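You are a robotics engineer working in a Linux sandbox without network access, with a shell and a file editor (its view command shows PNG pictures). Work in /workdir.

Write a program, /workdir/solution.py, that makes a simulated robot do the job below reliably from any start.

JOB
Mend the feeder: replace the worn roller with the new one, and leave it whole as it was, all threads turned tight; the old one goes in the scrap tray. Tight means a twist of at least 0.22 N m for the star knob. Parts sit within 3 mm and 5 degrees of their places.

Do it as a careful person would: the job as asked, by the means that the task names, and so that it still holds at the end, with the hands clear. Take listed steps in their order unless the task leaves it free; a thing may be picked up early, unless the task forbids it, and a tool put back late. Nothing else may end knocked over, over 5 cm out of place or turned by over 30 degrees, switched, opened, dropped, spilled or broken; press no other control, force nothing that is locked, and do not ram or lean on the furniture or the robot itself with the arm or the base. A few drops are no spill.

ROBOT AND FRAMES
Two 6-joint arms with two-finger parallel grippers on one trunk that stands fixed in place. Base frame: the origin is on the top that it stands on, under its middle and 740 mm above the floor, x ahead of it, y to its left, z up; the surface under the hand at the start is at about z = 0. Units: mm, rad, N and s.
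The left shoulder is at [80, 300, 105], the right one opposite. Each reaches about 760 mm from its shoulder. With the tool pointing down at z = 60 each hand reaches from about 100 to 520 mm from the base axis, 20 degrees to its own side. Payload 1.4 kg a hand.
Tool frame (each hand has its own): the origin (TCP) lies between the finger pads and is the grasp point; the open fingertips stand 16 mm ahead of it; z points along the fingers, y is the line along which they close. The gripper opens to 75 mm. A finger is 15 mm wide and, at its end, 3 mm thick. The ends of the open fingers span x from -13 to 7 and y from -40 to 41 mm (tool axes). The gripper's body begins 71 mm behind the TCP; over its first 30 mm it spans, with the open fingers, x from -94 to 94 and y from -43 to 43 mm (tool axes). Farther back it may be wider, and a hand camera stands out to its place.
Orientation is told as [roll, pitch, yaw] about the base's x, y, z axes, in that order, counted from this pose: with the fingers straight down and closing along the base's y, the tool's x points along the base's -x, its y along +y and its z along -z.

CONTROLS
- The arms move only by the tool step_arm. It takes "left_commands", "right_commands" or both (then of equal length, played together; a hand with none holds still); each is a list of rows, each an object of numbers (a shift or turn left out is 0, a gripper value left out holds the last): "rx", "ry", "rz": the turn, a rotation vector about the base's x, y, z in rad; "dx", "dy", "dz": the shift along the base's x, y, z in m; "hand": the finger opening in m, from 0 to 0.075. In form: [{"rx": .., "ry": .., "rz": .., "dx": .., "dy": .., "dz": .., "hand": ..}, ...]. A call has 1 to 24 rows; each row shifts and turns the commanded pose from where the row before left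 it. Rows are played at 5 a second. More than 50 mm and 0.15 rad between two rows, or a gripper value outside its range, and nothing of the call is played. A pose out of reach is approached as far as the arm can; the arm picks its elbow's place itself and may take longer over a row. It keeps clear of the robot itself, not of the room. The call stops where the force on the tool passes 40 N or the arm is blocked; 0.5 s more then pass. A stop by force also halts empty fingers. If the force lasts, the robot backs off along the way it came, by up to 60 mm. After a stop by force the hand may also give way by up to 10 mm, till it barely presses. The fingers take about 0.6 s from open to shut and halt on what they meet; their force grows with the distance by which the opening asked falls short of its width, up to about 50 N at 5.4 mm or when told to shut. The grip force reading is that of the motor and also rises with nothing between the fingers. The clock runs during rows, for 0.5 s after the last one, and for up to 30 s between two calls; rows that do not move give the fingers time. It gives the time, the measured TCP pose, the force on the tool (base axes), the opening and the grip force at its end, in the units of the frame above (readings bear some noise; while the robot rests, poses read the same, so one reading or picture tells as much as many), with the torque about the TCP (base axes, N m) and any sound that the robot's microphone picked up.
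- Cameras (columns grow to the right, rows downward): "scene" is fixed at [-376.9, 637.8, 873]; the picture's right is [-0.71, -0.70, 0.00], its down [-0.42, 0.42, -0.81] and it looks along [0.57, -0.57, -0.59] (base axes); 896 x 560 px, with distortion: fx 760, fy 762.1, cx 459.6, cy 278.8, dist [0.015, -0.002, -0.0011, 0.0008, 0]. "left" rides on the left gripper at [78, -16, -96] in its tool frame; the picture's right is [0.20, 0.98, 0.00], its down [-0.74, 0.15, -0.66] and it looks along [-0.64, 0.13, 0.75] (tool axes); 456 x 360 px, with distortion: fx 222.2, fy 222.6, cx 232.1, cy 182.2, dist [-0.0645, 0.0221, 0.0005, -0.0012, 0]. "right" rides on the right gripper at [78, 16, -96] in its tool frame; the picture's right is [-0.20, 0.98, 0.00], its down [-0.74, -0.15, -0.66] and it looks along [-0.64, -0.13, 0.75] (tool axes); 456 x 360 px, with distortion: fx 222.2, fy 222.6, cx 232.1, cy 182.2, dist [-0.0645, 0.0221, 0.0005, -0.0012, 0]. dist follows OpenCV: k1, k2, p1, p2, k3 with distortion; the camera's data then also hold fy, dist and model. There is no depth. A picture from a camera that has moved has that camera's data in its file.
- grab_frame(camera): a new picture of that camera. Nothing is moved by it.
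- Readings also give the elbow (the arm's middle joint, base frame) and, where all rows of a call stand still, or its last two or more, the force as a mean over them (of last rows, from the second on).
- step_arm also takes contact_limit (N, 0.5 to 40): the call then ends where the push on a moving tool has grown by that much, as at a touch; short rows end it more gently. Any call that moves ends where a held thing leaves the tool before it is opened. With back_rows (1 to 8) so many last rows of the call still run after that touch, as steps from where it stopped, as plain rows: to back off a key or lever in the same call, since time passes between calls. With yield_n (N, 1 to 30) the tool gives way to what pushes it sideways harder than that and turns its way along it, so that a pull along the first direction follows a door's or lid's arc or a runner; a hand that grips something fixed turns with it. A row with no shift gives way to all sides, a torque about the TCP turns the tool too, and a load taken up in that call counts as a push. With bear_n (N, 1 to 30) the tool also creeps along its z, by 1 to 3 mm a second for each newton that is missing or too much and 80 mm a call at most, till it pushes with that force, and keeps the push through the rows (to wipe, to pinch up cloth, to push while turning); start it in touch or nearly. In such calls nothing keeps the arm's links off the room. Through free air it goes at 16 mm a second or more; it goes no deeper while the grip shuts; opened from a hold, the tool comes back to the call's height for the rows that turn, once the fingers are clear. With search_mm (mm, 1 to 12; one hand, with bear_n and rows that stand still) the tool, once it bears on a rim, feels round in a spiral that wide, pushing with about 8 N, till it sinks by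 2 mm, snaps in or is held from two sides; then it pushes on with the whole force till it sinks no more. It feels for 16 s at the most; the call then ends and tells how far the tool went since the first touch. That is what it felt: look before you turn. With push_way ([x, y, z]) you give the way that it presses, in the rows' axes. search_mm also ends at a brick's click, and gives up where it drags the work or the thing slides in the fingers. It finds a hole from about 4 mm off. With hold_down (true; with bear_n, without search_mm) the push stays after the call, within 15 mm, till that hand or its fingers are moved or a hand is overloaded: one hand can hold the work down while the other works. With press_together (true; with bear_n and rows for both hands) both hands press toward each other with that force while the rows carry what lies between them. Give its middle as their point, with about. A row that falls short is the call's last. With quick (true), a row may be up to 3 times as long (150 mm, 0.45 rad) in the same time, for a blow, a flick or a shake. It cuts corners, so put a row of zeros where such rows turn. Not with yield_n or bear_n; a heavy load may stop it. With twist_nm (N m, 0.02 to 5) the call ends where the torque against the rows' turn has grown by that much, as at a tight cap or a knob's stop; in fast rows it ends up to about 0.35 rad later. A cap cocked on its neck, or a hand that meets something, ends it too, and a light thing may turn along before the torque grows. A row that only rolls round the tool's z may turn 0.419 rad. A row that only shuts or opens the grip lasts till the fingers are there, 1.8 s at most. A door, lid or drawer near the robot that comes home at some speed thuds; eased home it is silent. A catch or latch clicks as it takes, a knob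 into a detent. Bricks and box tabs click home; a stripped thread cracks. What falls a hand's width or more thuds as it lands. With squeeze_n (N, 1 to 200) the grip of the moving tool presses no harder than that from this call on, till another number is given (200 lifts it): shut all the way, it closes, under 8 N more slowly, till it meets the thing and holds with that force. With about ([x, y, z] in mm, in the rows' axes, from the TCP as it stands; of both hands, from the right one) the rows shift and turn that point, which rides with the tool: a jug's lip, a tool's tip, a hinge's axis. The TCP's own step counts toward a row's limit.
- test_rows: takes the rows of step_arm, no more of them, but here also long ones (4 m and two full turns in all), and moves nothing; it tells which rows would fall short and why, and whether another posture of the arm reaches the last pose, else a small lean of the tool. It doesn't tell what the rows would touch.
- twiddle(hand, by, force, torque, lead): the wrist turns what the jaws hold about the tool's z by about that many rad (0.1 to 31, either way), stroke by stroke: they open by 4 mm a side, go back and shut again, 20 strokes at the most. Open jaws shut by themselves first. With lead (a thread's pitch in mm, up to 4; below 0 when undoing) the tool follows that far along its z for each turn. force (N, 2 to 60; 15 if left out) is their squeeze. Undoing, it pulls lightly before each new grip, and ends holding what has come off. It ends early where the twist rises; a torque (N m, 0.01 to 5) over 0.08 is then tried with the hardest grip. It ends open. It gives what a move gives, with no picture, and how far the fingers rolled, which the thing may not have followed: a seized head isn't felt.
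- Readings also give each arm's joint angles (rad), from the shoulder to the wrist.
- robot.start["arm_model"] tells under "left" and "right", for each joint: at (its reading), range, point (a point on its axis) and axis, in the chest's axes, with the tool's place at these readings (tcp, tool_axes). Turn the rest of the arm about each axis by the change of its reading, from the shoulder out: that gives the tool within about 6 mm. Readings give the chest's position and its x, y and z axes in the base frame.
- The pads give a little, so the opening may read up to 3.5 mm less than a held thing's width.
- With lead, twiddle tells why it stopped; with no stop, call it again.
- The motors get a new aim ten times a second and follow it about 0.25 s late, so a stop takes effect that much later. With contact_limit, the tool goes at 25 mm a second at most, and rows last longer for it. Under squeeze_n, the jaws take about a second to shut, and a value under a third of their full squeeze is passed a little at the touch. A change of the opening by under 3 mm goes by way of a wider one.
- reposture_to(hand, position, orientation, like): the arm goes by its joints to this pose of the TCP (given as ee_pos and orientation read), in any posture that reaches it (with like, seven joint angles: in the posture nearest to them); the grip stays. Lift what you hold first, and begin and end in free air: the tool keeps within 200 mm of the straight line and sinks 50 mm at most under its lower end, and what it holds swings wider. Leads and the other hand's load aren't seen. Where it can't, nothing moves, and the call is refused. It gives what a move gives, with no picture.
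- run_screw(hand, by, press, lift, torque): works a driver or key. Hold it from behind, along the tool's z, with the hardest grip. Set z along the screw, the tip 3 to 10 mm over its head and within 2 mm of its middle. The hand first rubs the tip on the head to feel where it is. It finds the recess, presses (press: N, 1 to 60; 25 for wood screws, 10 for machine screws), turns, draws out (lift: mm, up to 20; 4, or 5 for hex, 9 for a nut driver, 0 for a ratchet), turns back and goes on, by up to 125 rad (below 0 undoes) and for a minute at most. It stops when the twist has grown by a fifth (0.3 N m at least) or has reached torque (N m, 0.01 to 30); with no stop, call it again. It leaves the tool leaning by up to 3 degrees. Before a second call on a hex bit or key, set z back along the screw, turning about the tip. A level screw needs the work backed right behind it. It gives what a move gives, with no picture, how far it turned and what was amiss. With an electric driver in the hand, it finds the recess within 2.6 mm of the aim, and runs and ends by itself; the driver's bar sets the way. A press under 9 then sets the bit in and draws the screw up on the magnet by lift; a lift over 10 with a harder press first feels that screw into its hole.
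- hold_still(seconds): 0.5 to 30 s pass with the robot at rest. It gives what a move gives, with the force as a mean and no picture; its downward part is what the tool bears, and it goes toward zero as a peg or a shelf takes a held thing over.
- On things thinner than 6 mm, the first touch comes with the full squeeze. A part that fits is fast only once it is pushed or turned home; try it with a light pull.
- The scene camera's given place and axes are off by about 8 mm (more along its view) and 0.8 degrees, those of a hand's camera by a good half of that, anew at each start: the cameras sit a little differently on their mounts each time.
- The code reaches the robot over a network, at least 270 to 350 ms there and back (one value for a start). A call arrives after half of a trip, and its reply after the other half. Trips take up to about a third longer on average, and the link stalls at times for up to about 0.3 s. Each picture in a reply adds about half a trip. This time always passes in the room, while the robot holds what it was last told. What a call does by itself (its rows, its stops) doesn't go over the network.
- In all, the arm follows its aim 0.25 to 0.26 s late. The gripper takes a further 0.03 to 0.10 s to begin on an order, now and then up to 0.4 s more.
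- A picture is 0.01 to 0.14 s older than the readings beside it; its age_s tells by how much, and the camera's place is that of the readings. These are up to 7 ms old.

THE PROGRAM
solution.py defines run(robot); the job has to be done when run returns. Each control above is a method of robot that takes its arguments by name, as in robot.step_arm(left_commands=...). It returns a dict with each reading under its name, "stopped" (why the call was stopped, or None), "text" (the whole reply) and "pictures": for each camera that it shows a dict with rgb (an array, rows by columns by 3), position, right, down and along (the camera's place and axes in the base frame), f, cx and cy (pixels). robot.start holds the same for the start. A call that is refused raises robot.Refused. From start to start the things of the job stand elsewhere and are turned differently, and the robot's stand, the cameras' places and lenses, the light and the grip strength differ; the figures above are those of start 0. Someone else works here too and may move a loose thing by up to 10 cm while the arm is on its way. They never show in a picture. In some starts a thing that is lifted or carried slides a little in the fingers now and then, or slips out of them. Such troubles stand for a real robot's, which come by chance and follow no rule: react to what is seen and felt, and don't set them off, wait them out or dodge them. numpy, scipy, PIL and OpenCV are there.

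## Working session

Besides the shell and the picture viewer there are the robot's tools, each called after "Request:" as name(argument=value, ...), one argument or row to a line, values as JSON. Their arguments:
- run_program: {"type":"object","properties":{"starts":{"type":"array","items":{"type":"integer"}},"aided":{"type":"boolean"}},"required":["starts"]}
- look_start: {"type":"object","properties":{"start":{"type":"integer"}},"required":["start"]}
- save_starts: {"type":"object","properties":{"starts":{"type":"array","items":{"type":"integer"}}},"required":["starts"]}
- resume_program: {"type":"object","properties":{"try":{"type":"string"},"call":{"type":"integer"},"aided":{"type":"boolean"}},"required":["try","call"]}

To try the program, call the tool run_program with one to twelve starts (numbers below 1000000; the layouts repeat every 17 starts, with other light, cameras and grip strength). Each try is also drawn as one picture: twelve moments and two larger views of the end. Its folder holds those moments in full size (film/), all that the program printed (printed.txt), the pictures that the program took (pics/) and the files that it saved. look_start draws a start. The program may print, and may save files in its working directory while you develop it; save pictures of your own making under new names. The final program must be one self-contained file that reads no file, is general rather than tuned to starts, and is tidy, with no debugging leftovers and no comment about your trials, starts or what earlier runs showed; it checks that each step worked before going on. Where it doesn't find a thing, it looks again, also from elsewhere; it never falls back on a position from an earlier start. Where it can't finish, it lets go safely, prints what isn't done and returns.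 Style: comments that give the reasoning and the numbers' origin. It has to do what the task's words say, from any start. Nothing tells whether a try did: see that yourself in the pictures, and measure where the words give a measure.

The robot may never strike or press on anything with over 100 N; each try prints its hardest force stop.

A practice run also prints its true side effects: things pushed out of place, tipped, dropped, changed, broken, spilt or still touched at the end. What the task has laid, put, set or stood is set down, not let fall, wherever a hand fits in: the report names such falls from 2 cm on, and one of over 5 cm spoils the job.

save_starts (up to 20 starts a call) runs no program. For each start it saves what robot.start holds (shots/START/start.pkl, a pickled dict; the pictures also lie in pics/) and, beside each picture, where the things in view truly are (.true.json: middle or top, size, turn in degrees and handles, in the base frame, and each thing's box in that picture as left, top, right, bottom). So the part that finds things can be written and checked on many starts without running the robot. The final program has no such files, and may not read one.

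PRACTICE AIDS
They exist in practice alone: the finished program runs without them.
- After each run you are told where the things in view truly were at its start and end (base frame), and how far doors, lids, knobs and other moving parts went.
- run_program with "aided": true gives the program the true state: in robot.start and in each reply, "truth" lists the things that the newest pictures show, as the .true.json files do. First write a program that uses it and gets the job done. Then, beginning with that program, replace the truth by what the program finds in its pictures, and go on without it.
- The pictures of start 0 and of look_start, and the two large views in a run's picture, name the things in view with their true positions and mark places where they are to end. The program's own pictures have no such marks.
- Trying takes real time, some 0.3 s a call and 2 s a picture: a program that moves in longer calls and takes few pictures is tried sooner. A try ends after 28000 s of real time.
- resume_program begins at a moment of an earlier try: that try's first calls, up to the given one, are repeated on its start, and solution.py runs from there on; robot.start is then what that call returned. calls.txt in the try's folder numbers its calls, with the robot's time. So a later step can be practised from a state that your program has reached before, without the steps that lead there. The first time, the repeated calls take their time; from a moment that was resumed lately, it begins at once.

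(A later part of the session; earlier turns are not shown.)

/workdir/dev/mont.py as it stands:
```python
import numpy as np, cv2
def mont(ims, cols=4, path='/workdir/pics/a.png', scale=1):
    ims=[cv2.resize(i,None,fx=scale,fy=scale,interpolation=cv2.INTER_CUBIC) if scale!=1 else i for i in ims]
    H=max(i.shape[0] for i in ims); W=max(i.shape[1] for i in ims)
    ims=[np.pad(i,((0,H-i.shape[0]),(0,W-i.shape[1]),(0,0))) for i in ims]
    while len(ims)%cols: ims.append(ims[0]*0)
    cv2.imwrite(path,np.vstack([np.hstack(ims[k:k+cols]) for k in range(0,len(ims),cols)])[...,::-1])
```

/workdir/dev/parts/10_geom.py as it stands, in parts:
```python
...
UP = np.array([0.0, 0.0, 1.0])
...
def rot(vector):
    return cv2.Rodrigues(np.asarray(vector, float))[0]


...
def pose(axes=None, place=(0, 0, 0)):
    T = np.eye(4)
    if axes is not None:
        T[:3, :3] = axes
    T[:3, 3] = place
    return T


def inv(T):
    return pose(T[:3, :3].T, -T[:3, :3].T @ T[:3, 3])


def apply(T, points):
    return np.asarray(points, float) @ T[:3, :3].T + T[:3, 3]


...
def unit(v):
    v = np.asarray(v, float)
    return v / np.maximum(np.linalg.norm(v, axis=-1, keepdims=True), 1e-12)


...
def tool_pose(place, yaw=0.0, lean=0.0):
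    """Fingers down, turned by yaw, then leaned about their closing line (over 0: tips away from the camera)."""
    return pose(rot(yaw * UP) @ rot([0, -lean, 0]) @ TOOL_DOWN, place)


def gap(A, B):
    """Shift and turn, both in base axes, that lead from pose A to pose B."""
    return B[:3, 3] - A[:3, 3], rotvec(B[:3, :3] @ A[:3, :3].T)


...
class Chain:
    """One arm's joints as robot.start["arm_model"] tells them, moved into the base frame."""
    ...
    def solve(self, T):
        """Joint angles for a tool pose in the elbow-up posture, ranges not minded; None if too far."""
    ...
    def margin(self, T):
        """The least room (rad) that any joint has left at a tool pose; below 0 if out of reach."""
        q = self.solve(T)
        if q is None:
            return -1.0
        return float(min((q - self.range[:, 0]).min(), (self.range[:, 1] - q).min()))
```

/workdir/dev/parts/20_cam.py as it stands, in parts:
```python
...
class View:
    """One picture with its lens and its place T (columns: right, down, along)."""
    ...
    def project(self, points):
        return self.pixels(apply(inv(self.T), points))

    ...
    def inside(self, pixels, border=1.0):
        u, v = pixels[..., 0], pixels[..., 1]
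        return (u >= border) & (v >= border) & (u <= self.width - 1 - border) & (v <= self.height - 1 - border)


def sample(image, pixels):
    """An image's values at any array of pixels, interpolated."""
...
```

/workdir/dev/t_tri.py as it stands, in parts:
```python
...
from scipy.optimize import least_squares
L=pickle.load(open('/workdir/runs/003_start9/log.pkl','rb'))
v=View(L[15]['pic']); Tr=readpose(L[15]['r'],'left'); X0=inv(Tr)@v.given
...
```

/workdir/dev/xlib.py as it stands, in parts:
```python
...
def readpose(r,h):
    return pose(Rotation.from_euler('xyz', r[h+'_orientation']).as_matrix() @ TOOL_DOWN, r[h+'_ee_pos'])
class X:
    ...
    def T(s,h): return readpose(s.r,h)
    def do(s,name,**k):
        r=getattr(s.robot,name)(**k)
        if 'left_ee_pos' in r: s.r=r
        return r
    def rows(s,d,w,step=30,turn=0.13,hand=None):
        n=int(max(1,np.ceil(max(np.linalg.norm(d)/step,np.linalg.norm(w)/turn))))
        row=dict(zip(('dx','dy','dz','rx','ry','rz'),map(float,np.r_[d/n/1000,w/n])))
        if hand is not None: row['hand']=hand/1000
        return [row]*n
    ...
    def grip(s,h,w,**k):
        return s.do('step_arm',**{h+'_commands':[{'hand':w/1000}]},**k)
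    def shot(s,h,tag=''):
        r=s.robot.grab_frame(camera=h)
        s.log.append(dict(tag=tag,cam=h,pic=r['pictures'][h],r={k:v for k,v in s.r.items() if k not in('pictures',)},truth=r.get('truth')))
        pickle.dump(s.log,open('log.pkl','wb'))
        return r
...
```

```bash
cd /workdir/dev; cat > t_mount.py <<'EOF'
exec(open('/workdir/dev/xlib.py').read())
from mont import *
for i in range(17):
    s=pickle.load(open(f'/workdir/shots/{i}/start.pkl','rb'))
    o=[]
    for h in ('left','right'):
        v=View(s['pictures'][h]); X=inv(readpose(s,h))@v.given
        o+= [X[:3,3], X[:3,2].round(3).tolist()]
    print(i,*o, v.K[0,0],v.K[0,2],v.dist[0])
EOF
python3 t_mount.py
```

```text
0 [ 77.28 -15.81 -94.4 ] [-0.643, 0.135, 0.754] [ 77.76  16.68 -97.12] [-0.644, -0.132, 0.754] 222.2 232.1 -0.0645
1 [ 77.11 -16.86 -94.54] [-0.643, 0.135, 0.754] [ 76.83  15.91 -96.25] [-0.644, -0.133, 0.753] 222.2 232.1 -0.0645
2 [ 77.54 -16.87 -94.74] [-0.643, 0.134, 0.754] [ 77.8   15.96 -97.2 ] [-0.644, -0.133, 0.753] 222.2 232.1 -0.0645
3 [ 78.58 -16.72 -94.98] [-0.643, 0.133, 0.754] [ 78.5   15.59 -96.85] [-0.643, -0.134, 0.754] 222.2 232.1 -0.0645
4 [ 79.14 -15.22 -94.42] [-0.643, 0.133, 0.754] [ 78.77  16.39 -97.66] [-0.642, -0.133, 0.755] 222.2 232.1 -0.0645
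5 [ 77.52 -17.17 -94.69] [-0.643, 0.134, 0.754] [ 77.56  15.79 -97.07] [-0.644, -0.133, 0.754] 222.2 232.1 -0.0645
6 [ 78.63 -16.97 -95.04] [-0.643, 0.133, 0.754] [ 78.31  15.58 -97.02] [-0.643, -0.132, 0.754] 222.2 232.1 -0.0645
7 [ 77.62 -16.96 -94.93] [-0.642, 0.133, 0.755] [ 77.98  15.83 -97.11] [-0.643, -0.134, 0.754] 222.2 232.1 -0.0645
8 [ 78.93 -16.28 -94.97] [-0.643, 0.134, 0.754] [ 78.88  16.03 -97.12] [-0.644, -0.133, 0.754] 222.2 232.1 -0.0645
9 [ 78.31 -15.16 -94.67] [-0.643, 0.133, 0.754] [ 78.08  17.13 -97.01] [-0.643, -0.135, 0.754] 222.2 232.1 -0.0645
10 [ 79.27 -16.01 -94.55] [-0.642, 0.134, 0.755] [ 78.88  16.23 -96.98] [-0.642, -0.134, 0.755] 222.2 232.1 -0.0645
11 [ 77.04 -16.64 -94.52] [-0.645, 0.132, 0.753] [ 77.35  16.09 -97.24] [-0.645, -0.134, 0.753] 222.2 232.1 -0.0645
12 [ 78.84 -17.02 -94.24] [-0.643, 0.133, 0.754] [ 78.38  15.53 -96.95] [-0.644, -0.133, 0.753] 222.2 232.1 -0.0645
13 [ 77.07 -16.09 -94.49] [-0.642, 0.135, 0.755] [ 77.79  16.43 -97.28] [-0.643, -0.131, 0.754] 222.2 232.1 -0.0645
14 [ 76.85 -16.16 -94.73] [-0.642, 0.135, 0.754] [ 77.66  16.38 -97.33] [-0.643, -0.131, 0.754] 222.2 232.1 -0.0645
15 [ 77.66 -15.38 -94.26] [-0.643, 0.134, 0.754] [ 78.09  16.92 -97.36] [-0.643, -0.133, 0.754] 222.2 232.1 -0.0645
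16 [ 77.72 -15.79 -95.01] [-0.643, 0.131, 0.754] [ 77.7   16.74 -97.08] [-0.643, -0.135, 0.753] 222.2 232.1 -0.0645
```

```bash
cd /workdir/dev; cat > parts/30_model.py <<'EOF'

# ---------------------------------------------------------------- shapes

class Solid:
    """A convex body of one material; the parts are unions of these."""

    def __init__(self, points, material):
        hull = ConvexHull(points)
        self.points = np.asarray(points, float)[hull.vertices]
        self.planes = hull.equations[np.unique(np.round(hull.equations, 3), axis=0, return_index=True)[1]]
        self.middle = (self.points.min(0) + self.points.max(0)) / 2
        self.radius = np.linalg.norm(self.points - self.middle, axis=1).max()
        self.material = material

    def hit(self, origin, rays):
        """How far each unit ray goes till it enters the body; inf if it misses."""
        result = np.full(len(rays), np.inf)
        to = self.middle - origin
        near = np.flatnonzero(to @ to - (rays @ to) ** 2 < self.radius ** 2)
        if len(near):
            rate = rays[near] @ self.planes[:, :3].T
            rate[np.abs(rate) < 1e-9] = 1e-9
            t = -(self.planes[:, :3] @ origin + self.planes[:, 3]) / rate
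            enter = np.where(rate < 0, t, -np.inf).max(1)
            leave = np.where(rate > 0, t, np.inf).min(1)
            result[near] = np.where((enter <= leave) & (enter > 0), enter, np.inf)
        return result


def turned(profile, material, at=(0, 0), sides=32, phase=0.0):
    """A body of revolution about an upright axis, from its (radius, height) pairs."""
    angles = phase + np.arange(sides) * 2 * np.pi / sides
    return Solid([[at[0] + r * np.cos(a), at[1] + r * np.sin(a), z] for r, z in profile for a in angles], material)


def rod(radius, low, high, material, at=(0, 0), bevel=0.0, sides=32):
    profile = [(radius, low + bevel), (radius, high - bevel)]
    if bevel:
        profile += [(radius - bevel, low), (radius - bevel, high)]
    return turned(profile, material, at, sides)


def block(low, high, material, bevel=0.0):
    low, high = np.array(low, float), np.array(high, float)
    points = []
    for corner in np.ndindex(2, 2, 2):
        inward = bevel * (1 - 2 * np.array(corner))
        for axis in range(3):
            points.append(np.where(corner, high, low) + inward * (np.arange(3) != axis))
    return Solid(points, material)


class Item:
    """A part's solids and its pose."""

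    def __init__(self, name, solids, T):
        self.name, self.solids, self.T = name, solids, T
EOF
cat > t_model.py <<'EOF'
exec(open('/workdir/dev/xlib.py').read())
from scipy.spatial import ConvexHull
exec(open('/workdir/dev/parts/30_model.py').read())
from scipy.optimize import least_squares
from mont import *
D=dict(px=48.,py=145.,ph=14.,pb=1.5,lx0=-44.,lx1=-30.,ly=50.,bx=34.,by=137.,br=6.,bh=4.,postr=9.,holer=6.,rb=1.5,colr=12.,hubr=13.,rr=24.,bw=16.,bl=135.,bb=0.01,bossr=10.,boss1=110.)
def model(D,phase=0):
    globals().update(D)
    S={}
    S['plate']=block([-px,-py,0],[px,py,ph],'green',pb)
    S['label']=block([lx0,-ly,ph],[lx1,ly,ph+0.2],'white')
    for i,(a,b) in enumerate([(-1,-1),(-1,1),(1,-1),(1,1)]):
        S[f'bolt{i}']=turned([(br,ph),(br,ph+bh)],'black',(a*bx,b*by),6,phase)
    for a in (-1,1):
        S[f'post{a}']=rod(postr,ph,83,'steel',(0,115*a))
        S[f'roller{a}']=rod(rr,22,64,'blue',(0,60*a),rb)
        S[f'hub{a}']=rod(hubr,63,64.1,'white',(0,60*a))
        S[f'boss{a}']=rod(bossr,97,boss1,'black',(0,115*a))
        S[f'head{a}']=rod(19,boss1,123,'black',(0,115*a),2)
    S['worn']=rod(22,22,64,'worn',(0,0),rb)
    for a in (-1,0,1):
        S[f'collar{a}']=rod(colr,64,82,'brass',(0,60*a))
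        S[f'hole{a}']=rod(holer,96,97.05,'black',(0,60*a))
    S['bar']=block([-bw,-bl,83],[bw,bl,97],'alu',bb)
    return S
def fingers(w):
    out=[]
    for s in (-1,1):
        P=np.array([[8,-3,16],[8,5,16],[-14,-3,16],[-14,5,16],[8,27,-58],[8,27,-75],[8,-3,-75],[-80,-3,-55],[-80,27,-55]],float)
        P[:,1]=s*(P[:,1]+w/2); out.append(Solid(P,'finger'))
    out.append(block([-90,-75,-95],[16,75,-64],'finger'))
    return out
def cast(view,items,pix):
    rays=unit(view.rays(pix))@view.T[:3,:3].T; o=view.T[:3,3]
    depth=np.where(rays[:,2]<0,-o[2]/np.minimum(rays[:,2],-1e-6),1e6); who=np.full(len(pix),-1); flat=[]
    for it in items:
        Ti=inv(it.T); ol=apply(Ti,o); rl=rays@it.T[:3,:3]
        for s in it.solids:
            t=s.hit(ol,rl); m=t<depth; depth[m]=t[m]; who[m]=len(flat); flat.append(s)
    return depth,who,flat
def hull2(view,s,T):
    loc=apply(inv(view.T)@T,s.points)
    if loc[:,2].min()<5: 
        return None,None
    xy=loc[:,:2]/loc[:,2:]; idx=cv2.convexHull(xy.astype(np.float32),returnPoints=False)[:,0]
    return idx,loc
def outline(view,s,T,step=3.0):
    idx,loc=hull2(view,s,T)
    if idx is None: return np.zeros((0,3)),np.zeros((0,2)),np.zeros((0,2))
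    a,b=idx,np.roll(idx,-1); xy=loc[:,:2]/loc[:,2:]
    ln=np.linalg.norm(xy[b]-xy[a],axis=1)*view.K[0,0]; cum=np.r_[0,np.cumsum(ln)]
    n=int(np.clip(cum[-1]/step,10,600)); at=(np.arange(n)+0.5)*cum[-1]/n
    k=np.searchsorted(cum,at)-1; u=(at-cum[k])/ln[k]; za,zb=loc[a[k],2],loc[b[k],2]
    u=u*za/(u*za+(1-u)*zb)
    P=s.points[a[k]]+u[:,None]*(s.points[b[k]]-s.points[a[k]]); t=unit(s.points[b[k]]-s.points[a[k]])
    p=view.project(apply(T,P)); tt=unit(view.project(apply(T,P+0.1*t))-p); nrm=np.column_stack([tt[:,1],-tt[:,0]])
    ok=view.inside(p,4)
    return P[ok],p[ok],nrm[ok]
def edges(view,S,items,reach,names):
    out=[]
    img=view.rgb.astype(np.float32)
    Ps=[outline(view,S[n],np.eye(4))+(n,) for n in names]
    P=np.vstack([a[0] for a in Ps]); p=np.vstack([a[1] for a in Ps]); nr=np.vstack([a[2] for a in Ps]); nm=np.concatenate([[a[3]]*len(a[0]) for a in Ps])
    d1,w1,flat=cast(view,items,p-1.0*nr); d2,w2,_=cast(view,items,p+1.0*nr); d3,w3,_=cast(view,items,p+3*nr)
    own=np.array([flat.index(S[n]) for n in names]); own=np.concatenate([[o]*len(a[0]) for o,a in zip(own,Ps)])
    mat=np.array([s.material for s in flat]+['table'])
    ok=(w1==own)&(d2>d1-6)&(mat[w2]!=mat[w1])&(w2==w3)
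    P,p,nr,nm,mo=P[ok],p[ok],nr[ok],nm[ok],mat[w2][ok]
    ts=np.arange(-reach-1,reach+1.01,0.5); tg=np.column_stack([-nr[:,1],nr[:,0]])
    prof=sum(sample(img,p[:,None]+ts[None,:,None]*nr[:,None]+k*tg[:,None]) for k in(-1,0,1))/3
    g=prof[:,2:]-prof[:,:-2]; lum=g.mean(2,keepdims=True); g=np.sqrt(lum[...,0]**2+3*((g-lum)**2).sum(2)); t=ts[1:-1]
    sc=g*np.exp(-0.5*(t/reach)**2); sc[:,0]=sc[:,-1]=0; k=sc.argmax(1); i=np.arange(len(k)); a,b,c=g[i,k-1],g[i,k],g[i,np.minimum(k+1,len(t)-1)]
    off=t[k]+0.5*np.clip(0.5*(a-c)/np.minimum(a-2*b+c,-1e-6),-1,1); good=(b>6)&(b>=a)&(b>=c)
    return P[good],(p+off[:,None]*nr)[good],nr[good],nm[good],mo[good]
def move(T,p,c=np.zeros(3)): 
    R=rot(p[:3]); return pose(R,c+p[3:]-R@c)@T
def fit(view,S,w,X0,names,reaches):
    for reach in reaches:
        items=[Item('f',list(S.values()),np.eye(4)),Item('h',fingers(w),view.T@inv(X0))]
        P,q,nr,nm,mo=edges(view,S,items,reach,names); T0=view.T
        def f(p):
            view.T=move(T0,p,T0[:3,3]); return np.r_[((view.project(P)-q)*nr).sum(1),p[:3]*10,p[3:]/20]
        r=least_squares(f,np.zeros(6),loss='cauchy',f_scale=max(0.4,reach/4),x_scale=[.01]*3+[2]*3); f(r.x)
    return P,q,nr,nm,mo,r.fun[:-6]
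def draw(view,S,q=None,k=2,items=None):
    a=cv2.resize((255*(view.rgb/255.)**0.7).astype('uint8'),None,fx=k,fy=k,interpolation=cv2.INTER_CUBIC)
    for n,s in S.items():
        P,p,nr=outline(view,s,np.eye(4),2)
        if items and len(p):
            d,w,flat=cast(view,items,p-0.7*nr); p=p[w==flat.index(s)]
        for u in p: cv2.circle(a,tuple(((u+0.5)*k-0.5).round().astype(int).tolist()),0,(255,0,0))
    if q is not None:
        for u in q: cv2.circle(a,tuple(((u+0.5)*k-0.5).round().astype(int).tolist()),0,(0,255,0))
    return a
if __name__=='__main__':
    L=pickle.load(open('/workdir/runs/003_start9/log.pkl','rb'))
    S=model(D); names=[n for n in S if not n.startswith(('head','worn','boss','hub'))]
    ims=[]; F=pose(None,[320,300,0]); Ts={}
    for i in list(range(15))+[15]:
        v=View(L[i]['pic']); X0=inv(readpose(L[i]['r'],'left'))@v.given; v.T=inv(F)@v.given; T0=v.T
        v.T=move(v.T,np.r_[np.radians([-0.36,-3,1.38]),-8,-0.4,-7],v.T[:3,3])
        P,q,nr,nm,mo,res=fit(v,S,75,X0,names,[14,12,10,8,6,4,3,3,2])
        d,w=gap(T0,v.T); print(i,d,np.degrees(w),len(res),np.median(np.abs(res)).round(2)); Ts[i]=v.T
        ims.append(draw(v,S,q,1,[Item('f',list(S.values()),np.eye(4))]))
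    pickle.dump(Ts,open('Ts.pkl','wb')); mont(ims)
EOF
time python3 t_model.py
```

```text
0 [-2.25 -0.6  -3.4 ] [-0.33 -0.86  1.55] 452 0.13
1 [-8.32 -1.28 -6.93] [-0.24 -2.96  1.59] 475 0.19
2 [-3.2   0.35 -3.02] [-0.82 -1.46  1.47] 342 0.09
3 [-2.16 -0.13 -1.76] [-0.96 -1.41  1.16] 274 0.09
4 [-1.98 -0.24 -3.63] [ 0.23 -0.92  1.71] 359 0.17
5 [-1.16 -0.36 -2.16] [-0.77 -0.28  1.63] 402 0.23
6 [-2.81 -1.01 -0.5 ] [-0.29 -1.37  1.64] 369 0.17
7 [-4.71  0.57 -2.26] [-0.27 -1.79  2.01] 270 0.16
8 [-19.43   9.15  39.74] [-4.42 -5.57  1.13] 128 0.3
9 [-26.67  -2.04   4.36] [-0.1  -6.8   2.06] 145 0.12
10 [-7.79 -1.45 -7.7 ] [-0.1  -2.92  1.58] 403 0.19
11 [-5.94 -0.51 -8.17] [-0.22 -2.66  1.55] 349 0.22
12 [-2.49 -0.67 -5.28] [-0.54 -1.86  1.6 ] 390 0.19
13 [-3.68  2.35 -7.1 ] [-0.14 -2.32  1.58] 362 0.21
14 [-7.6   3.47 -9.8 ] [-0.09 -3.05  1.63] 414 0.25
15 [-3.42 -2.09 -5.33] [-0.71 -1.38  1.89] 252 0.29
real	0m3.963s
user	0m3.823s
sys	0m0.196s
```

```bash
cd /workdir/dev; cat > t_ba.py <<'EOF'
__name__='x'; exec(open('/workdir/dev/t_model.py').read())
L=pickle.load(open('/workdir/runs/003_start9/log.pkl','rb')); Ts=pickle.load(open('Ts.pkl','rb'))
use=[0,1,2,3,4,5,6,7,10,11,12,13,14,15]
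V={i:View(L[i]['pic']) for i in use}
for i in use: V[i].T=Ts[i]
X0=inv(readpose(L[15]['r'],'left'))@V[15].given
def sd(view,s,q):
    loc=apply(inv(view.T),s.points); xy=(loc[:,:2]/np.maximum(loc[:,2:],1)); idx=cv2.convexHull(xy.astype(np.float32),returnPoints=False)[:,0]
    a=xy[idx]; t=unit(np.roll(a,-1,0)-a); n=np.column_stack([t[:,1],-t[:,0]])
    return (q@n.T-(a*n).sum(1)).max(1)*222
free=['px','py','ph','pb','lx0','lx1','ly','bx','by','br','bh','postr','holer','rb','rr','bw','bb','colr']
D['bb']=0.3
for phase in (0,np.pi/6):
  for it in range(4):
    S=model(D,phase); names=[n for n in S if not n.startswith(('head','worn','boss','hub'))]
    M={}
    for i in use:
        P,q,nr,nm,mo,res=fit(V[i],S,75,X0,names,[4,3] if it<2 else [2]); M[i]=(V[i].rays(q)[:,:2],nm)
    def resid(S,i): return np.concatenate([sd(V[i],S[n],M[i][0][M[i][1]==n]) for n in names])
    for gn in range(2):
        S=model(D,phase); r0=[resid(S,i) for i in use]; N=sum(map(len,r0)); J=np.zeros((N,len(free)+6*len(use)))
        for k,n in enumerate(free):
            S2=model({**D,n:D[n]+0.05},phase); J[:,k]=(np.concatenate([resid(S2,i) for i in use])-np.concatenate(r0))/0.05
        o=0
        for j,i in enumerate(use):
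            T0=V[i].T
            for k in range(6):
                e=np.zeros(6); e[k]=1e-4 if k<3 else 0.02; V[i].T=move(T0,e,T0[:3,3]); J[o:o+len(r0[j]),len(free)+6*j+k]=(resid(S,i)-r0[j])/e[k]
            V[i].T=T0; o+=len(r0[j])
        r=np.concatenate(r0); dx=np.zeros(J.shape[1])
        for _ in range(5):
            w=1/(1+((r+J@dx)/0.5)**2); dx=-np.linalg.solve(J.T@(J*w[:,None])+1e-2*np.eye(J.shape[1]),J.T@(w*r))
        for k,n in enumerate(free): D[n]=max(D[n]+dx[k],0.02) if n in('bb','pb','rb') else D[n]+dx[k]
        for j,i in enumerate(use): V[i].T=move(V[i].T,dx[len(free)+6*j:][:6],V[i].T[:3,3])
  print(phase,np.median(np.abs(r)),np.mean(np.log1p((r/.5)**2)),{n:round(float(D[n]),2) for n in free})
  if phase==0: 
    F=pose(None,[320,300,0])
    for i in use:
        d,w=gap(inv(F)@V[i].given,V[i].T); print(i,d,np.degrees(w))
    mont([draw(V[i],S,None,3,[Item('f',list(S.values()),np.eye(4))])[a:a+660] for i,a in ((0,0),(15,400))],1)
    pickle.dump({i:V[i].T for i in use},open('Ts2.pkl','wb'))
EOF
time python3 t_ba.py
```

```text
0 0.18643445531364802 0.4008899919755529 {'px': 47.29, 'py': 142.47, 'ph': 16.31, 'pb': 0.02, 'lx0': -43.51, 'lx1': -33.11, 'ly': 49.96, 'bx': 35.86, 'by': 134.03, 'br': 6.2, 'bh': 4.73, 'postr': 9.83, 'holer': 5.47, 'rb': 2.21, 'rr': 23.96, 'bw': 15.95, 'bb': 0.02, 'colr': 11.91}
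0 [-3.96 -0.81 -4.22] [-0.28 -1.44  1.56]
1 [-8.83 -1.01 -6.89] [-0.26 -3.07  1.59]
2 [-3.92  0.08 -3.13] [-0.77 -1.64  1.51]
3 [-3.34 -0.5  -2.56] [-0.9  -1.74  1.22]
4 [-4.16  0.93 -4.8 ] [-0.07 -1.68  1.57]
5 [-3.52 -1.7  -3.91] [-0.46 -1.19  1.84]
6 [-3.01 -0.9  -0.61] [-0.28 -1.44  1.65]
7 [-18.51  -0.23   6.23] [ 0.55 -4.98  2.18]
10 [-8.01 -1.17 -7.11] [-0.11 -2.83  1.61]
11 [-6.24 -0.42 -6.86] [-0.21 -2.38  1.53]
12 [-3.91 -0.23 -5.15] [-0.57 -1.95  1.49]
13 [-5.    0.83 -6.36] [-0.05 -2.23  1.97]
14 [-6.81  4.3  -8.5 ] [-0.26 -2.67  1.52]
15 [-5.51 -2.22 -5.68] [-0.57 -1.68  1.84]
0.5235987755982988 0.18836793955887893 0.4069514136507702 {'px': 47.27, 'py': 142.44, 'ph': 16.24, 'pb': 0.02, 'lx0': -43.48, 'lx1': -33.1, 'ly': 49.98, 'bx': 35.75, 'by': 134.01, 'br': 6.03, 'bh': 5.1, 'postr': 9.83, 'holer': 5.47, 'rb': 2.2, 'rr': 23.98, 'bw': 15.95, 'bb': 0.02, 'colr': 11.92}
real	0m15.393s
user	0m17.211s
sys	0m0.144s
```

View /workdir/pics/a.png

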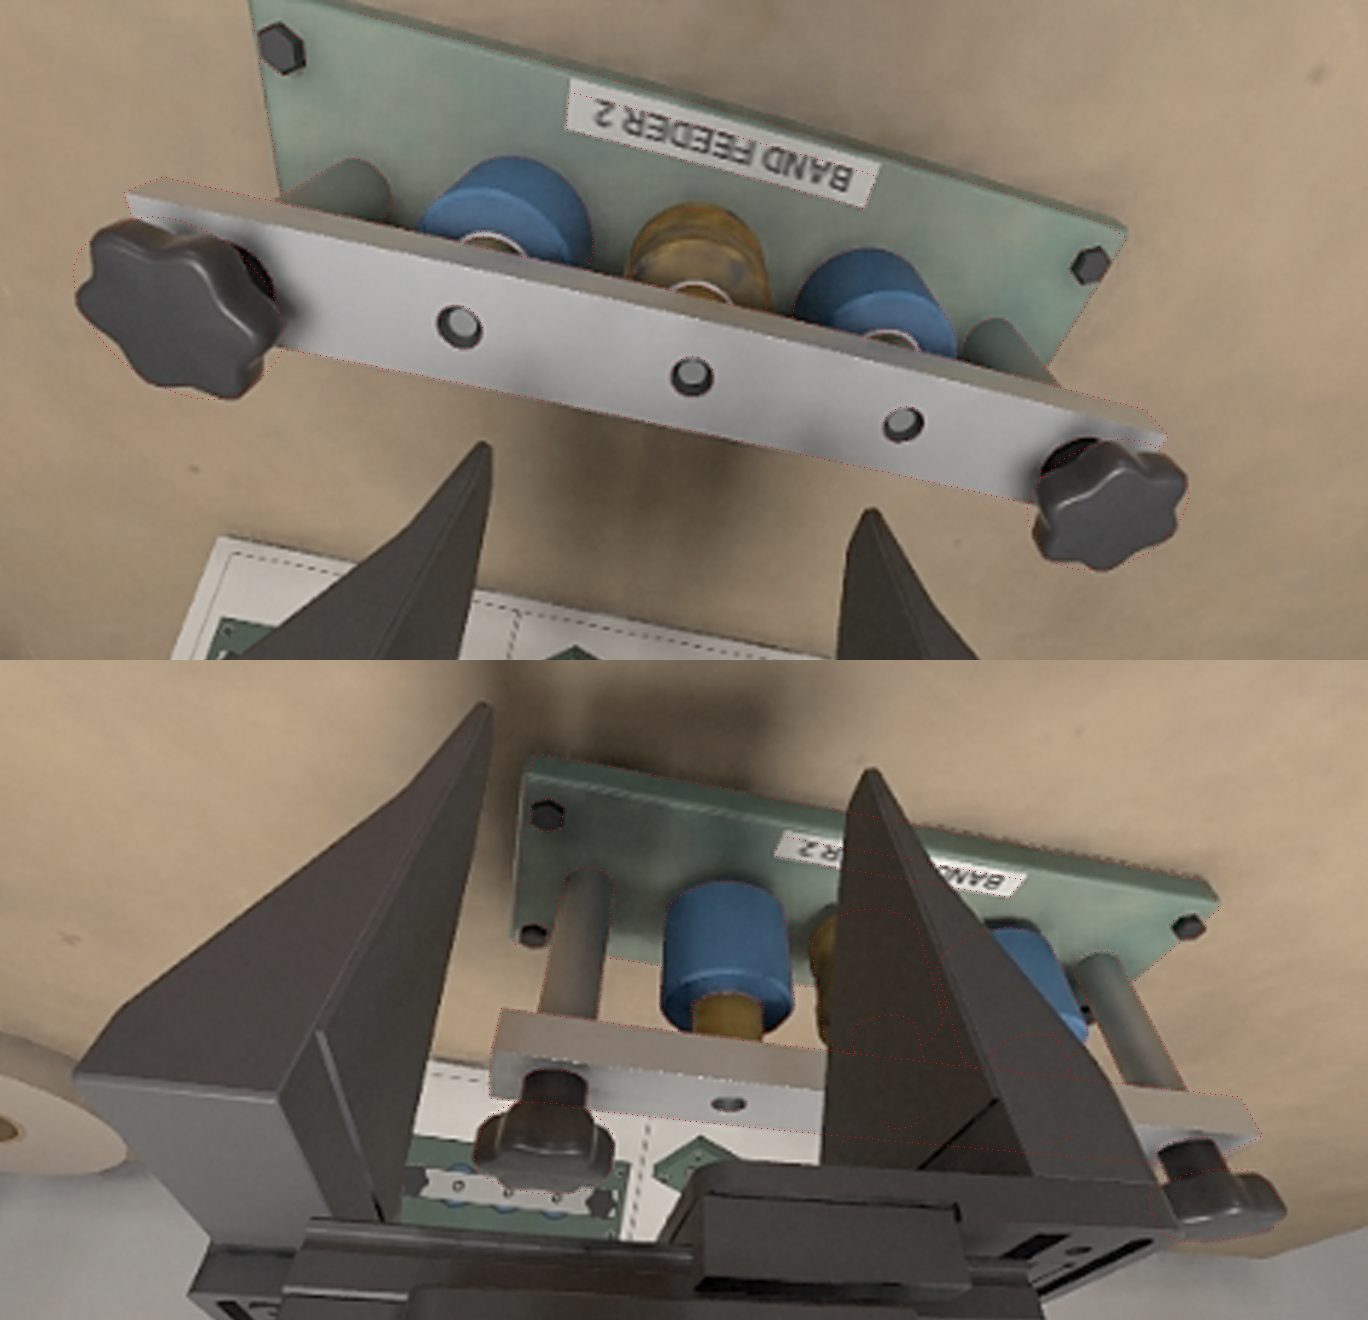

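```bash
cd /workdir; cat >> dev/xlib.py <<'EOF'
def chains(s): return {h:Chain(s['arm_model'][h],np.array(s['chest position'])) for h in ('left','right')}
def autolean(ch,T,m=0.03):
    d=T[:3,3]-ch.points[0]; ax=np.cross(unit([d[0],d[1],0]),UP)
    for a in np.arange(0,0.8,0.02):
        T2=pose(rot(ax*a)@T[:3,:3],T[:3,3])
        if ch.margin(T2)>m: return T2
    return None
def gopath(x,ch,h,T,**k):
    T0=x.T(h); d,w=gap(T0,T); n=int(max(1,np.ceil(max(np.linalg.norm(d)/30,np.linalg.norm(w)/0.11)))); rows=[]; prev=T0
    for i in range(1,n+1):
        Ti=autolean(ch[h],pose(rot(w*i/n)@T0[:3,:3],T0[:3,3]+d*i/n)); 
        if Ti is None: print('no reach'); return False
        rows+=x.rows(*gap(prev,Ti),step=45,turn=0.14); prev=Ti
    while rows:
        r=x.do('step_arm',**{h+'_commands':rows[:24]},**k); rows=rows[24:]
        for key in r:
            if 'reach' in key: print(key,r[key])
        if r['stopped']: print('stopped',r['stopped']); return False
    return True
def thing(truth,name,near=None):
    c=[t for t in truth if t['name']==name and 'centre' in t]
    if near is not None: c.sort(key=lambda t:np.linalg.norm(np.array(t['centre'])[:2]-np.array(near)[:2]))
    return c[0] if c else None
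EOF
cat > solution.py <<'EOF'
exec(open('/workdir/dev/xlib.py').read())
def run(robot):
    x=X(robot); ch=chains(robot.start)
    c=np.array(thing(robot.start['truth'],'bridge bar')['centre']); c[2]=0
    for h,sg in (('left',1),('right',-1)):
        p=x.T(h)[:3,3]
        gopath(x,ch,h,tool_pose([p[0],p[1],175]))
        gopath(x,ch,h,tool_pose([200,520*sg,175],0.6*sg))
        for w in (75,50,25,0):
            x.grip(h,w); x.shot(h,'fing')
        x.grip(h,75)
        if h=='right' and c[1]>60: continue
        for (dx,dy,z,yaw,lean) in [(0,0,165,0,0),(0,115,160,0,0),(0,115,160,1,0),(0,115,160,-1,0),(0,0,165,-1.5,0),(-80,0,165,0,0),(-110,-60,170,0,0),(-20,-60,165,-0.7,0)]:
            if gopath(x,ch,h,tool_pose(c+[dx,dy*sg,z],yaw*sg,lean)): x.shot(h,'feeder')
        gopath(x,ch,h,tool_pose([300,350*sg,175]))
EOF
```

```text
(no output)
```

Request:
run_program(
  starts=[0,5,7,8,13,16],
  aided=true,
)

```text
start 0: the program ran to its end; ended at 90 s after 56 calls; force stops 0; side effects: none; picture: runs/004_start0/film.png
truly, at the start (base frame, mm): rubber roller middle [370.0, 10.0, 43.0], turned -90.0 degrees; brass collar middle [370.0, 10.0, 73.0], turned -90.0 degrees; new roller middle [387.0, 272.0, 21.0], turned 31.0 degrees; brass collar middle [370.0, -50.0, 73.0], turned -90.0 degrees; rubber roller middle [370.0, -110.0, 43.0], turned -90.0 degrees; brass collar middle [370.0, -110.0, 73.0], turned -90.0 degrees; bridge bar middle [370.0, -50.0, 90.0], turned -90.0 degrees; star knob middle [370.0, 65.0, 110.0], turned -90.0 degrees; star knob middle [370.0, -165.0, 110.0], turned -90.0 degrees; worn roller middle [370.0, -50.0, 43.0], turned -90.0 degrees; scrap tray top [395.0, -341.0, 4.0], turned -115.0 degrees; scrap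 tray middle [395.0, -341.0, 18.0], turned -115.0 degrees; leaflet middle [655.0, -90.0, 133.0], turned -72.0 degrees; edge band roll middle [700.0, -550.0, 11.0], turned -65.0 degrees
truly, at the end (base frame, mm): rubber roller middle [370.0, 10.0, 43.0], turned -90.0 degrees; new roller middle [387.0, 272.0, 21.0], turned 31.0 degrees; brass collar middle [370.0, -50.0, 73.0], turned -90.0 degrees; rubber roller middle [370.0, -110.0, 43.0], turned -90.0 degrees; brass collar middle [370.0, -110.0, 73.0], turned -90.0 degrees; bridge bar middle [370.0, -50.0, 90.0], turned -90.0 degrees; star knob middle [370.0, -165.0, 110.0], turned -90.0 degrees; worn roller middle [370.0, -50.0, 43.0], turned -90.0 degrees; scrap tray top [395.0, -341.0, 4.0], turned -115.0 degrees; scrap tray middle [395.0, -341.0, 18.0], turned -115.0 degrees; leaflet middle [655.0, -90.0, 133.0], turned -72.0 degrees

start 5: the program ran to its end; ended at 92 s after 56 calls; force stops 0; side effects: none; picture: runs/004_start5/film.png
truly, at the start (base frame, mm): rubber roller middle [370.0, 110.0, 43.0], turned -90.0 degrees; new roller middle [357.0, 286.0, 21.0], turned -131.0 degrees; rubber roller middle [370.0, -10.0, 43.0], turned -90.0 degrees; bridge bar middle [370.0, 50.0, 90.0], turned -90.0 degrees; star knob middle [370.0, 165.0, 110.0], turned -90.0 degrees; star knob middle [370.0, -65.0, 110.0], turned -90.0 degrees; worn roller middle [370.0, 50.0, 43.0], turned -90.0 degrees; scrap tray top [206.0, -167.0, 4.0], turned -107.0 degrees; scrap tray middle [206.0, -167.0, 18.0], turned -107.0 degrees; leaflet middle [604.0, 96.0, 133.0], turned -82.0 degrees; edge band roll middle [700.0, -450.0, 11.0], turned -65.0 degrees
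truly, at the end (base frame, mm): rubber roller middle [370.0, 110.0, 43.0], turned -90.0 degrees; brass collar middle [370.0, 110.0, 73.0], turned -90.0 degrees; new roller middle [357.0, 286.0, 21.0], turned -131.0 degrees; brass collar middle [370.0, 50.0, 73.0], turned -90.0 degrees; rubber roller middle [370.0, -10.0, 43.0], turned -90.0 degrees; brass collar middle [370.0, -10.0, 73.0], turned -90.0 degrees; bridge bar middle [370.0, 50.0, 90.0], turned -90.0 degrees; star knob middle [370.0, 165.0, 110.0], turned -90.0 degrees; star knob middle [370.0, -65.0, 110.0], turned -90.0 degrees; worn roller middle [370.0, 50.0, 43.0], turned -90.0 degrees; scrap tray top [206.0, -167.0, 4.0], turned -107.0 degrees; scrap tray middle [206.0, -167.0, 18.0], turned -107.0 degrees; leaflet middle [604.0, 96.0, 133.0], turned -82.0 degrees; edge band roll middle [700.0, -450.0, 11.0], turned -65.0 degrees

start 7: the program ran to its end; ended at 89 s after 56 calls; force stops 0; side effects: none; picture: runs/004_start7/film.png
truly, at the start (base frame, mm): rubber roller middle [370.0, 110.0, 43.0], turned -90.0 degrees; brass collar middle [370.0, 110.0, 73.0], turned -90.0 degrees; new roller middle [242.0, 107.0, 21.0], turned 20.0 degrees; brass collar middle [370.0, 50.0, 73.0], turned -90.0 degrees; rubber roller middle [370.0, -10.0, 43.0], turned -90.0 degrees; brass collar middle [370.0, -10.0, 73.0], turned -90.0 degrees; bridge bar middle [370.0, 50.0, 90.0], turned -90.0 degrees; star knob middle [370.0, 165.0, 110.0], turned -90.0 degrees; star knob middle [370.0, -65.0, 110.0], turned -90.0 degrees; worn roller middle [370.0, 50.0, 43.0], turned -90.0 degrees; scrap tray top [255.0, -141.0, 4.0], turned -117.0 degrees; scrap tray middle [255.0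, -141.0, 18.0], turned -117.0 degrees; leaflet middle [558.0, 46.0, 133.0], turned -93.0 degrees; edge band roll middle [700.0, -450.0, 11.0], turned -65.0 degrees
truly, at the end (base frame, mm): rubber roller middle [370.0, 110.0, 43.0], turned -90.0 degrees; brass collar middle [370.0, 110.0, 73.0], turned -90.0 degrees; new roller middle [242.0, 107.0, 21.0], turned 20.0 degrees; brass collar middle [370.0, 50.0, 73.0], turned -90.0 degrees; rubber roller middle [370.0, -10.0, 43.0], turned -90.0 degrees; brass collar middle [370.0, -10.0, 73.0], turned -90.0 degrees; bridge bar middle [370.0, 50.0, 90.0], turned -90.0 degrees; star knob middle [370.0, 165.0, 110.0], turned -90.0 degrees; star knob middle [370.0, -65.0, 110.0], turned -90.0 degrees; worn roller middle [370.0, 50.0, 43.0], turned -90.0 degrees; scrap tray top [255.0, -141.0, 4.0], turned -117.0 degrees; scrap tray middle [255.0, -141.0, 18.0], turned -117.0 degrees; leaflet middle [558.0, 46.0, 133.0], turned -93.0 degrees; edge band roll middle [700.0, -450.0, 11.0], turned -65.0 degrees

start 8: the program ran to its end; ended at 53 s after 39 calls; force stops 0; side effects: none; picture: runs/004_start8/film.png
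truly, at the start (base frame, mm): rubber roller middle [320.0, 360.0, 43.0], turned -90.0 degrees; brass collar middle [320.0, 360.0, 73.0], turned -90.0 degrees; new roller middle [211.0, 426.0, 21.0], turned 131.0 degrees; brass collar middle [320.0, 300.0, 73.0], turned -90.0 degrees; rubber roller middle [320.0, 240.0, 43.0], turned -90.0 degrees; brass collar middle [320.0, 240.0, 73.0], turned -90.0 degrees; bridge bar middle [320.0, 300.0, 90.0], turned -90.0 degrees; star knob middle [320.0, 415.0, 110.0], turned -90.0 degrees; star knob middle [320.0, 185.0, 110.0], turned -90.0 degrees; worn roller middle [320.0, 300.0, 43.0], turned -90.0 degrees; leaflet middle [516.0, 328.0, 133.0], turned -73.0 degrees; edge band roll middle [650.0, -200.0, 11.0], turned -65.0 degrees; scrap tray middle [223.0, 20.0, 18.0], turned -50.0 degrees
truly, at the end (base frame, mm): rubber roller middle [320.0, 360.0, 43.0], turned -90.0 degrees; brass collar middle [320.0, 360.0, 73.0], turned -90.0 degrees; new roller middle [211.0, 426.0, 21.0], turned 131.0 degrees; brass collar middle [320.0, 300.0, 73.0], turned -90.0 degrees; rubber roller middle [320.0, 240.0, 43.0], turned -90.0 degrees; brass collar middle [320.0, 240.0, 73.0], turned -90.0 degrees; bridge bar middle [320.0, 300.0, 90.0], turned -90.0 degrees; star knob middle [320.0, 415.0, 110.0], turned -90.0 degrees; star knob middle [320.0, 185.0, 110.0], turned -90.0 degrees; worn roller middle [320.0, 300.0, 43.0], turned -90.0 degrees; scrap tray top [223.0, 20.0, 4.0], turned -50.0 degrees; leaflet middle [516.0, 328.0, 133.0], turned -73.0 degrees; scrap tray middle [223.0, 20.0, 18.0], turned -50.0 degrees

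start 13: the program ran to its end; ended at 54 s after 39 calls; force stops 0; side effects: none; picture: runs/004_start13/film.png
truly, at the start (base frame, mm): rubber roller middle [370.0, 210.0, 43.0], turned -90.0 degrees; brass collar middle [370.0, 210.0, 73.0], turned -90.0 degrees; new roller middle [215.0, 49.0, 21.0], turned 145.0 degrees; brass collar middle [370.0, 150.0, 73.0], turned -90.0 degrees; rubber roller middle [370.0, 90.0, 43.0], turned -90.0 degrees; brass collar middle [370.0, 90.0, 73.0], turned -90.0 degrees; bridge bar middle [370.0, 150.0, 90.0], turned -90.0 degrees; star knob middle [370.0, 265.0, 110.0], turned -90.0 degrees; star knob middle [370.0, 35.0, 110.0], turned -90.0 degrees; worn roller middle [370.0, 150.0, 43.0], turned -90.0 degrees; scrap tray top [223.0, -136.0, 4.0], turned -71.0 degrees; leaflet middle [594.0, 168.0, 133.0], turned -86.0 degrees; scrap tray middle [223.0, -136.0, 18.0], turned -71.0 degrees; edge band roll middle [700.0, -350.0, 11.0], turned -65.0 degrees
truly, at the end (base frame, mm): rubber roller middle [370.0, 210.0, 43.0], turned -90.0 degrees; brass collar middle [370.0, 210.0, 73.0], turned -90.0 degrees; new roller middle [215.0, 49.0, 21.0], turned 145.0 degrees; brass collar middle [370.0, 150.0, 73.0], turned -90.0 degrees; rubber roller middle [370.0, 90.0, 43.0], turned -90.0 degrees; brass collar middle [370.0, 90.0, 73.0], turned -90.0 degrees; bridge bar middle [370.0, 150.0, 90.0], turned -90.0 degrees; star knob middle [370.0, 265.0, 110.0], turned -90.0 degrees; star knob middle [370.0, 35.0, 110.0], turned -90.0 degrees; worn roller middle [370.0, 150.0, 43.0], turned -90.0 degrees; scrap tray top [223.0, -136.0, 4.0], turned -71.0 degrees; leaflet middle [594.0, 168.0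, 133.0], turned -86.0 degrees; scrap tray middle [223.0, -136.0, 18.0], turned -71.0 degrees

start 16: the program ran to its end; ended at 56 s after 39 calls; force stops 0; side effects: none; picture: runs/004_start16/film.png
truly, at the start (base frame, mm): rubber roller middle [370.0, 260.0, 43.0], turned -90.0 degrees; brass collar middle [370.0, 260.0, 73.0], turned -90.0 degrees; brass collar middle [370.0, 200.0, 73.0], turned -90.0 degrees; rubber roller middle [370.0, 140.0, 43.0], turned -90.0 degrees; brass collar middle [370.0, 140.0, 73.0], turned -90.0 degrees; bridge bar middle [370.0, 200.0, 90.0], turned -90.0 degrees; star knob middle [370.0, 315.0, 110.0], turned -90.0 degrees; star knob middle [370.0, 85.0, 110.0], turned -90.0 degrees; worn roller middle [370.0, 200.0, 43.0], turned -90.0 degrees; scrap tray top [264.0, -119.0, 4.0], turned -123.0 degrees; scrap tray middle [264.0, -119.0, 18.0], turned -123.0 degrees; leaflet middle [594.0, 131.0, 133.0], turned -92.0 degrees; edge band roll middle [700.0, -300.0, 11.0], turned -65.0 degrees
truly, at the end (base frame, mm): rubber roller middle [370.0, 260.0, 43.0], turned -90.0 degrees; brass collar middle [370.0, 260.0, 73.0], turned -90.0 degrees; new roller middle [236.0, 478.0, 21.0], turned -41.0 degrees; brass collar middle [370.0, 200.0, 73.0], turned -90.0 degrees; rubber roller middle [370.0, 140.0, 43.0], turned -90.0 degrees; brass collar middle [370.0, 140.0, 73.0], turned -90.0 degrees; bridge bar middle [370.0, 200.0, 90.0], turned -90.0 degrees; star knob middle [370.0, 315.0, 110.0], turned -90.0 degrees; star knob middle [370.0, 85.0, 110.0], turned -90.0 degrees; worn roller middle [370.0, 200.0, 43.0], turned -90.0 degrees; scrap tray top [264.0, -119.0, 4.0], turned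 -123.0 degrees; leaflet middle [594.0, 131.0, 133.0], turned -92.0 degrees; scrap tray middle [264.0, -119.0, 18.0], turned -123.0 degrees
```

```bash
cd /workdir/dev; cat > t_fing.py <<'EOF'
exec(open('/workdir/dev/xlib.py').read())
from scipy.optimize import least_squares
from mont import *
import glob
R0=np.array([[0.2035,-0.738,-0.6433],[0.979,0.1535,0.1335],[0.0,-0.657,0.7538]]); u,_,vt=np.linalg.svd(R0); R0=u@vt
Mx=np.diag([1,-1,1,1.]); Fx=np.diag([-1,1,1,1.])
def mount(h): 
    X=pose(R0,[78,-16,-96]); return X if h=='left' else Mx@X@Fx
data=[]
for gi,f in enumerate(sorted(glob.glob('/workdir/runs/004*/log.pkl'))):
    for l in pickle.load(open(f,'rb')):
        if l['tag']=='fing': data.append((View(l['pic']),l['cam'],l['r'][l['cam']+'_width'],(gi,l['cam'])))
for i in range(17):
    s=pickle.load(open(f'/workdir/shots/{i}/start.pkl','rb'))
    for h in ('left','right'):
        if i not in (0,5,7,8,13,16): data.append((View(s['pictures'][h]),h,s[h+'_width'],(100+i,h)))
groups=sorted(set(d[3] for d in data)); G={g:np.zeros(6) for g in groups}
# outline vertices, left hand, y counted from the pad's face; order: outer base -> tip -> inner base
V={-1:np.array([[6.5,-24,-58],[4,-7.5,-12],[4,-2.8,13],[4,-0.5,13],[-9,-0.3,13],[-63,-4,-39]]),
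    1:np.array([[5.5,22.5,-53],[3,7.5,-11],[4,2.3,13],[4,0,13],[-9,0.3,14],[-63,4.5,-39]])}
def pts(V,h,w):
    P=[];T=[];sg=[]
    for s in (-1,1):
        v=V[s]+[0,s*w/2,0]
        for k,n in enumerate((12,7,2,4,14)):
            if w<60 and k==3 or w<40 and k==4: continue
            if w<10 and k>=2: continue
            u=(np.arange(n)+0.5)/n
            if k==4: u=u*0.8
            if k in(0,1,3): u=0.08+0.84*u
            P.append(v[k]+u[:,None]*(v[k+1]-v[k])); T.append(np.tile(unit(v[k+1]-v[k]),(n,1))); sg+=[s]*n
    P,T,sg=np.vstack(P),np.vstack(T),np.array(sg)
    if h=='right': P=P*[1,-1,1]; T=T*[1,-1,1]; sg=-sg
    return P,T,sg
def setT(d,G): 
    X=mount(d[1]); g=G[d[3]]; d[0].T=pose(rot(g[:3])@X[:3,:3],X[:3,3]+g[3:])
def meas(d,reach):
    v=d[0]; P,T,sg=pts(V,d[1],d[2]); p=v.project(P); t=unit(v.project(P+0.1*T)-p); n=np.column_stack([t[:,1],-t[:,0]])*-sg[:,None]
    img=v.rgb.astype(np.float32).mean(2); ts=np.arange(-reach-1,reach+1.01,0.5)
    prof=sum(sample(img,p[:,None]+ts[None,:,None]*n[:,None]+k*t[:,None]) for k in(-0.7,0,0.7))/3
    g=prof[:,2:]-prof[:,:-2]; tt=ts[1:-1]; sc=g*np.exp(-0.5*(tt/reach)**2); sc[:,0]=sc[:,-1]=-1e3; k=sc.argmax(1); i=np.arange(len(k)); a,b,c=g[i,k-1],g[i,k],g[i,k+1]
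    off=tt[k]+0.5*np.clip(0.5*(a-c)/np.minimum(a-2*b+c,-1e-6),-1,1)
    return p+off[:,None]*n,n,(b>6)*1.0
def res(d,m,V):
    P,_,_=pts(V,d[1],d[2]); return ((d[0].project(P)-m[0])*m[1]).sum(1)*m[2]
V0={s:V[s].copy() for s in V}
for it,reach in enumerate([14,10,6,4,3,3,2,2,2]):
    M=[]
    for d in data: setT(d,G); M.append(meas(d,reach))
    r0=[res(d,m,V) for d,m in zip(data,M)]; N=sum(map(len,r0)); J=np.zeros((N,36+6*len(groups)))
    for k in range(36):
        V2={s:V[s].copy() for s in V}; V2[(-1,1)[k//18]].flat[k%18]+=0.01
        J[:,k]=(np.concatenate([res(d,m,V2) for d,m in zip(data,M)])-np.concatenate(r0))/0.01
    o=0
    for d,m,r in zip(data,M,r0):
        j=groups.index(d[3])
        for k in range(6):
            G2={d[3]:G[d[3]]+np.eye(6)[k]*(1e-4 if k<3 else 0.01)}; setT(d,G2); J[o:o+len(r),36+6*j+k]=(res(d,m,V)-r)/(1e-4 if k<3 else 0.01)
        setT(d,G); o+=len(r)
    cur=np.r_[(V[-1]-V0[-1]).ravel(),(V[1]-V0[1]).ravel(),np.concatenate([G[g] for g in groups])]
    pri=np.r_[[1/(0.1 if it<3 else 2.0)**2]*36,np.tile([1/0.005**2]*3+[1/2.5**2]*3,len(groups))]*0.5**2
    r=np.concatenate(r0); dx=np.zeros(len(cur))
    for _ in range(6):
        w=1/(1+((r+J@dx)/max(0.4,reach/4))**2); dx=-np.linalg.solve(J.T@(J*w[:,None])+np.diag(pri),J.T@(w*r)+pri*cur)
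    V[-1]+=dx[:18].reshape(6,3); V[1]+=dx[18:36].reshape(6,3)
    for j,g in enumerate(groups): G[g]+=dx[36+6*j:][:6]
    print(it,np.median(np.abs(r[r!=0])))
print(V[-1].round(2).tolist()); print(V[1].round(2).tolist())
A=np.array([G[g] for g in groups]); print('mean',np.degrees(A[:,:3].mean(0)),A[:,3:].mean(0),'sd',np.degrees(A[:,:3].std(0)),A[:,3:].std(0))
for g in groups[:12]: print(g,np.degrees(G[g][:3]),G[g][3:])
for h in ('left','right'): print(h,np.mean([G[g][3:] for g in groups if g[1]==h],0))
ims=[]
for d,m in list(zip(data,M))[0:8:2]:
    setT(d,G); a=cv2.resize((255*(d[0].rgb/255.)**0.6).astype('uint8'),None,fx=2,fy=2,interpolation=cv2.INTER_CUBIC)
    for u in d[0].project(pts(V,d[1],d[2])[0]): cv2.circle(a,tuple(((u+0.5)*2-0.5).round().astype(int).tolist()),1,(255,0,0))
    ims.append(a[240:])
mont(ims,2)
EOF
time python3 t_fing.py
```

```text
0 4.035771058872333
1 0.37630781903864186
2 0.2509372830391082
3 0.2201773747801809
4 0.1981538608670459
5 0.19040276110171786
6 0.18610490858554904
7 0.17448028177022784
8 0.17408093810079944
[[6.6, -25.29, -57.46], [6.27, -7.12, -13.28], [5.65, -2.56, 14.42], [4.42, 0.01, 14.88], [-9.34, 0.14, 11.68], [-59.66, -3.0, -42.18]]
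[[6.92, 21.69, -53.31], [6.46, 5.46, -13.0], [6.07, 1.01, 13.84], [3.69, -0.56, 15.95], [-7.44, -1.05, 14.59], [-59.75, 2.32, -42.13]]
mean [-0.01 -0.01 -0.05] [-0.87  0.    0.14] sd [0.27 0.22 0.23] [3.39 2.69 4.27]
(0, 'left') [0.09 0.01 0.04] [-2.54 -1.86  1.96]
(0, 'right') [-0.14 -0.28 -0.19] [ 0.92  1.01 -4.9 ]
(1, 'left') [-0.22  0.17  0.2 ] [-6.9   2.07  6.09]
(1, 'right') [-0.04  0.09 -0.43] [-0.78 -3.57 -3.37]
(2, 'left') [-0.01  0.03  0.08] [ 2.84 -0.6  -1.69]
(2, 'right') [-0.56  0.04 -0.  ] [-4.39  2.31  6.51]
(3, 'left') [-0.27  0.2  -0.09] [ 0.48  4.14 -0.6 ]
(3, 'right') [ 0.42 -0.07 -0.22] [ 3.28 -0.39 -3.48]
(4, 'left') [0.22 0.05 0.17] [-0.1 -2.1 -3.7]
(4, 'right') [ 0.2   0.31 -0.45] [-3.97  1.3  -5.04]
(5, 'left') [ 0.1   0.51 -0.14] [ 5.51 -5.55 -4.6 ]
(5, 'right') [-0.2  -0.4  -0.51] [-0.1  -0.58 -1.06]
left [-0.48  0.32 -0.16]
right [-1.26 -0.32  0.43]
real	0m8.311s
user	0m9.461s
sys	0m0.212s
```

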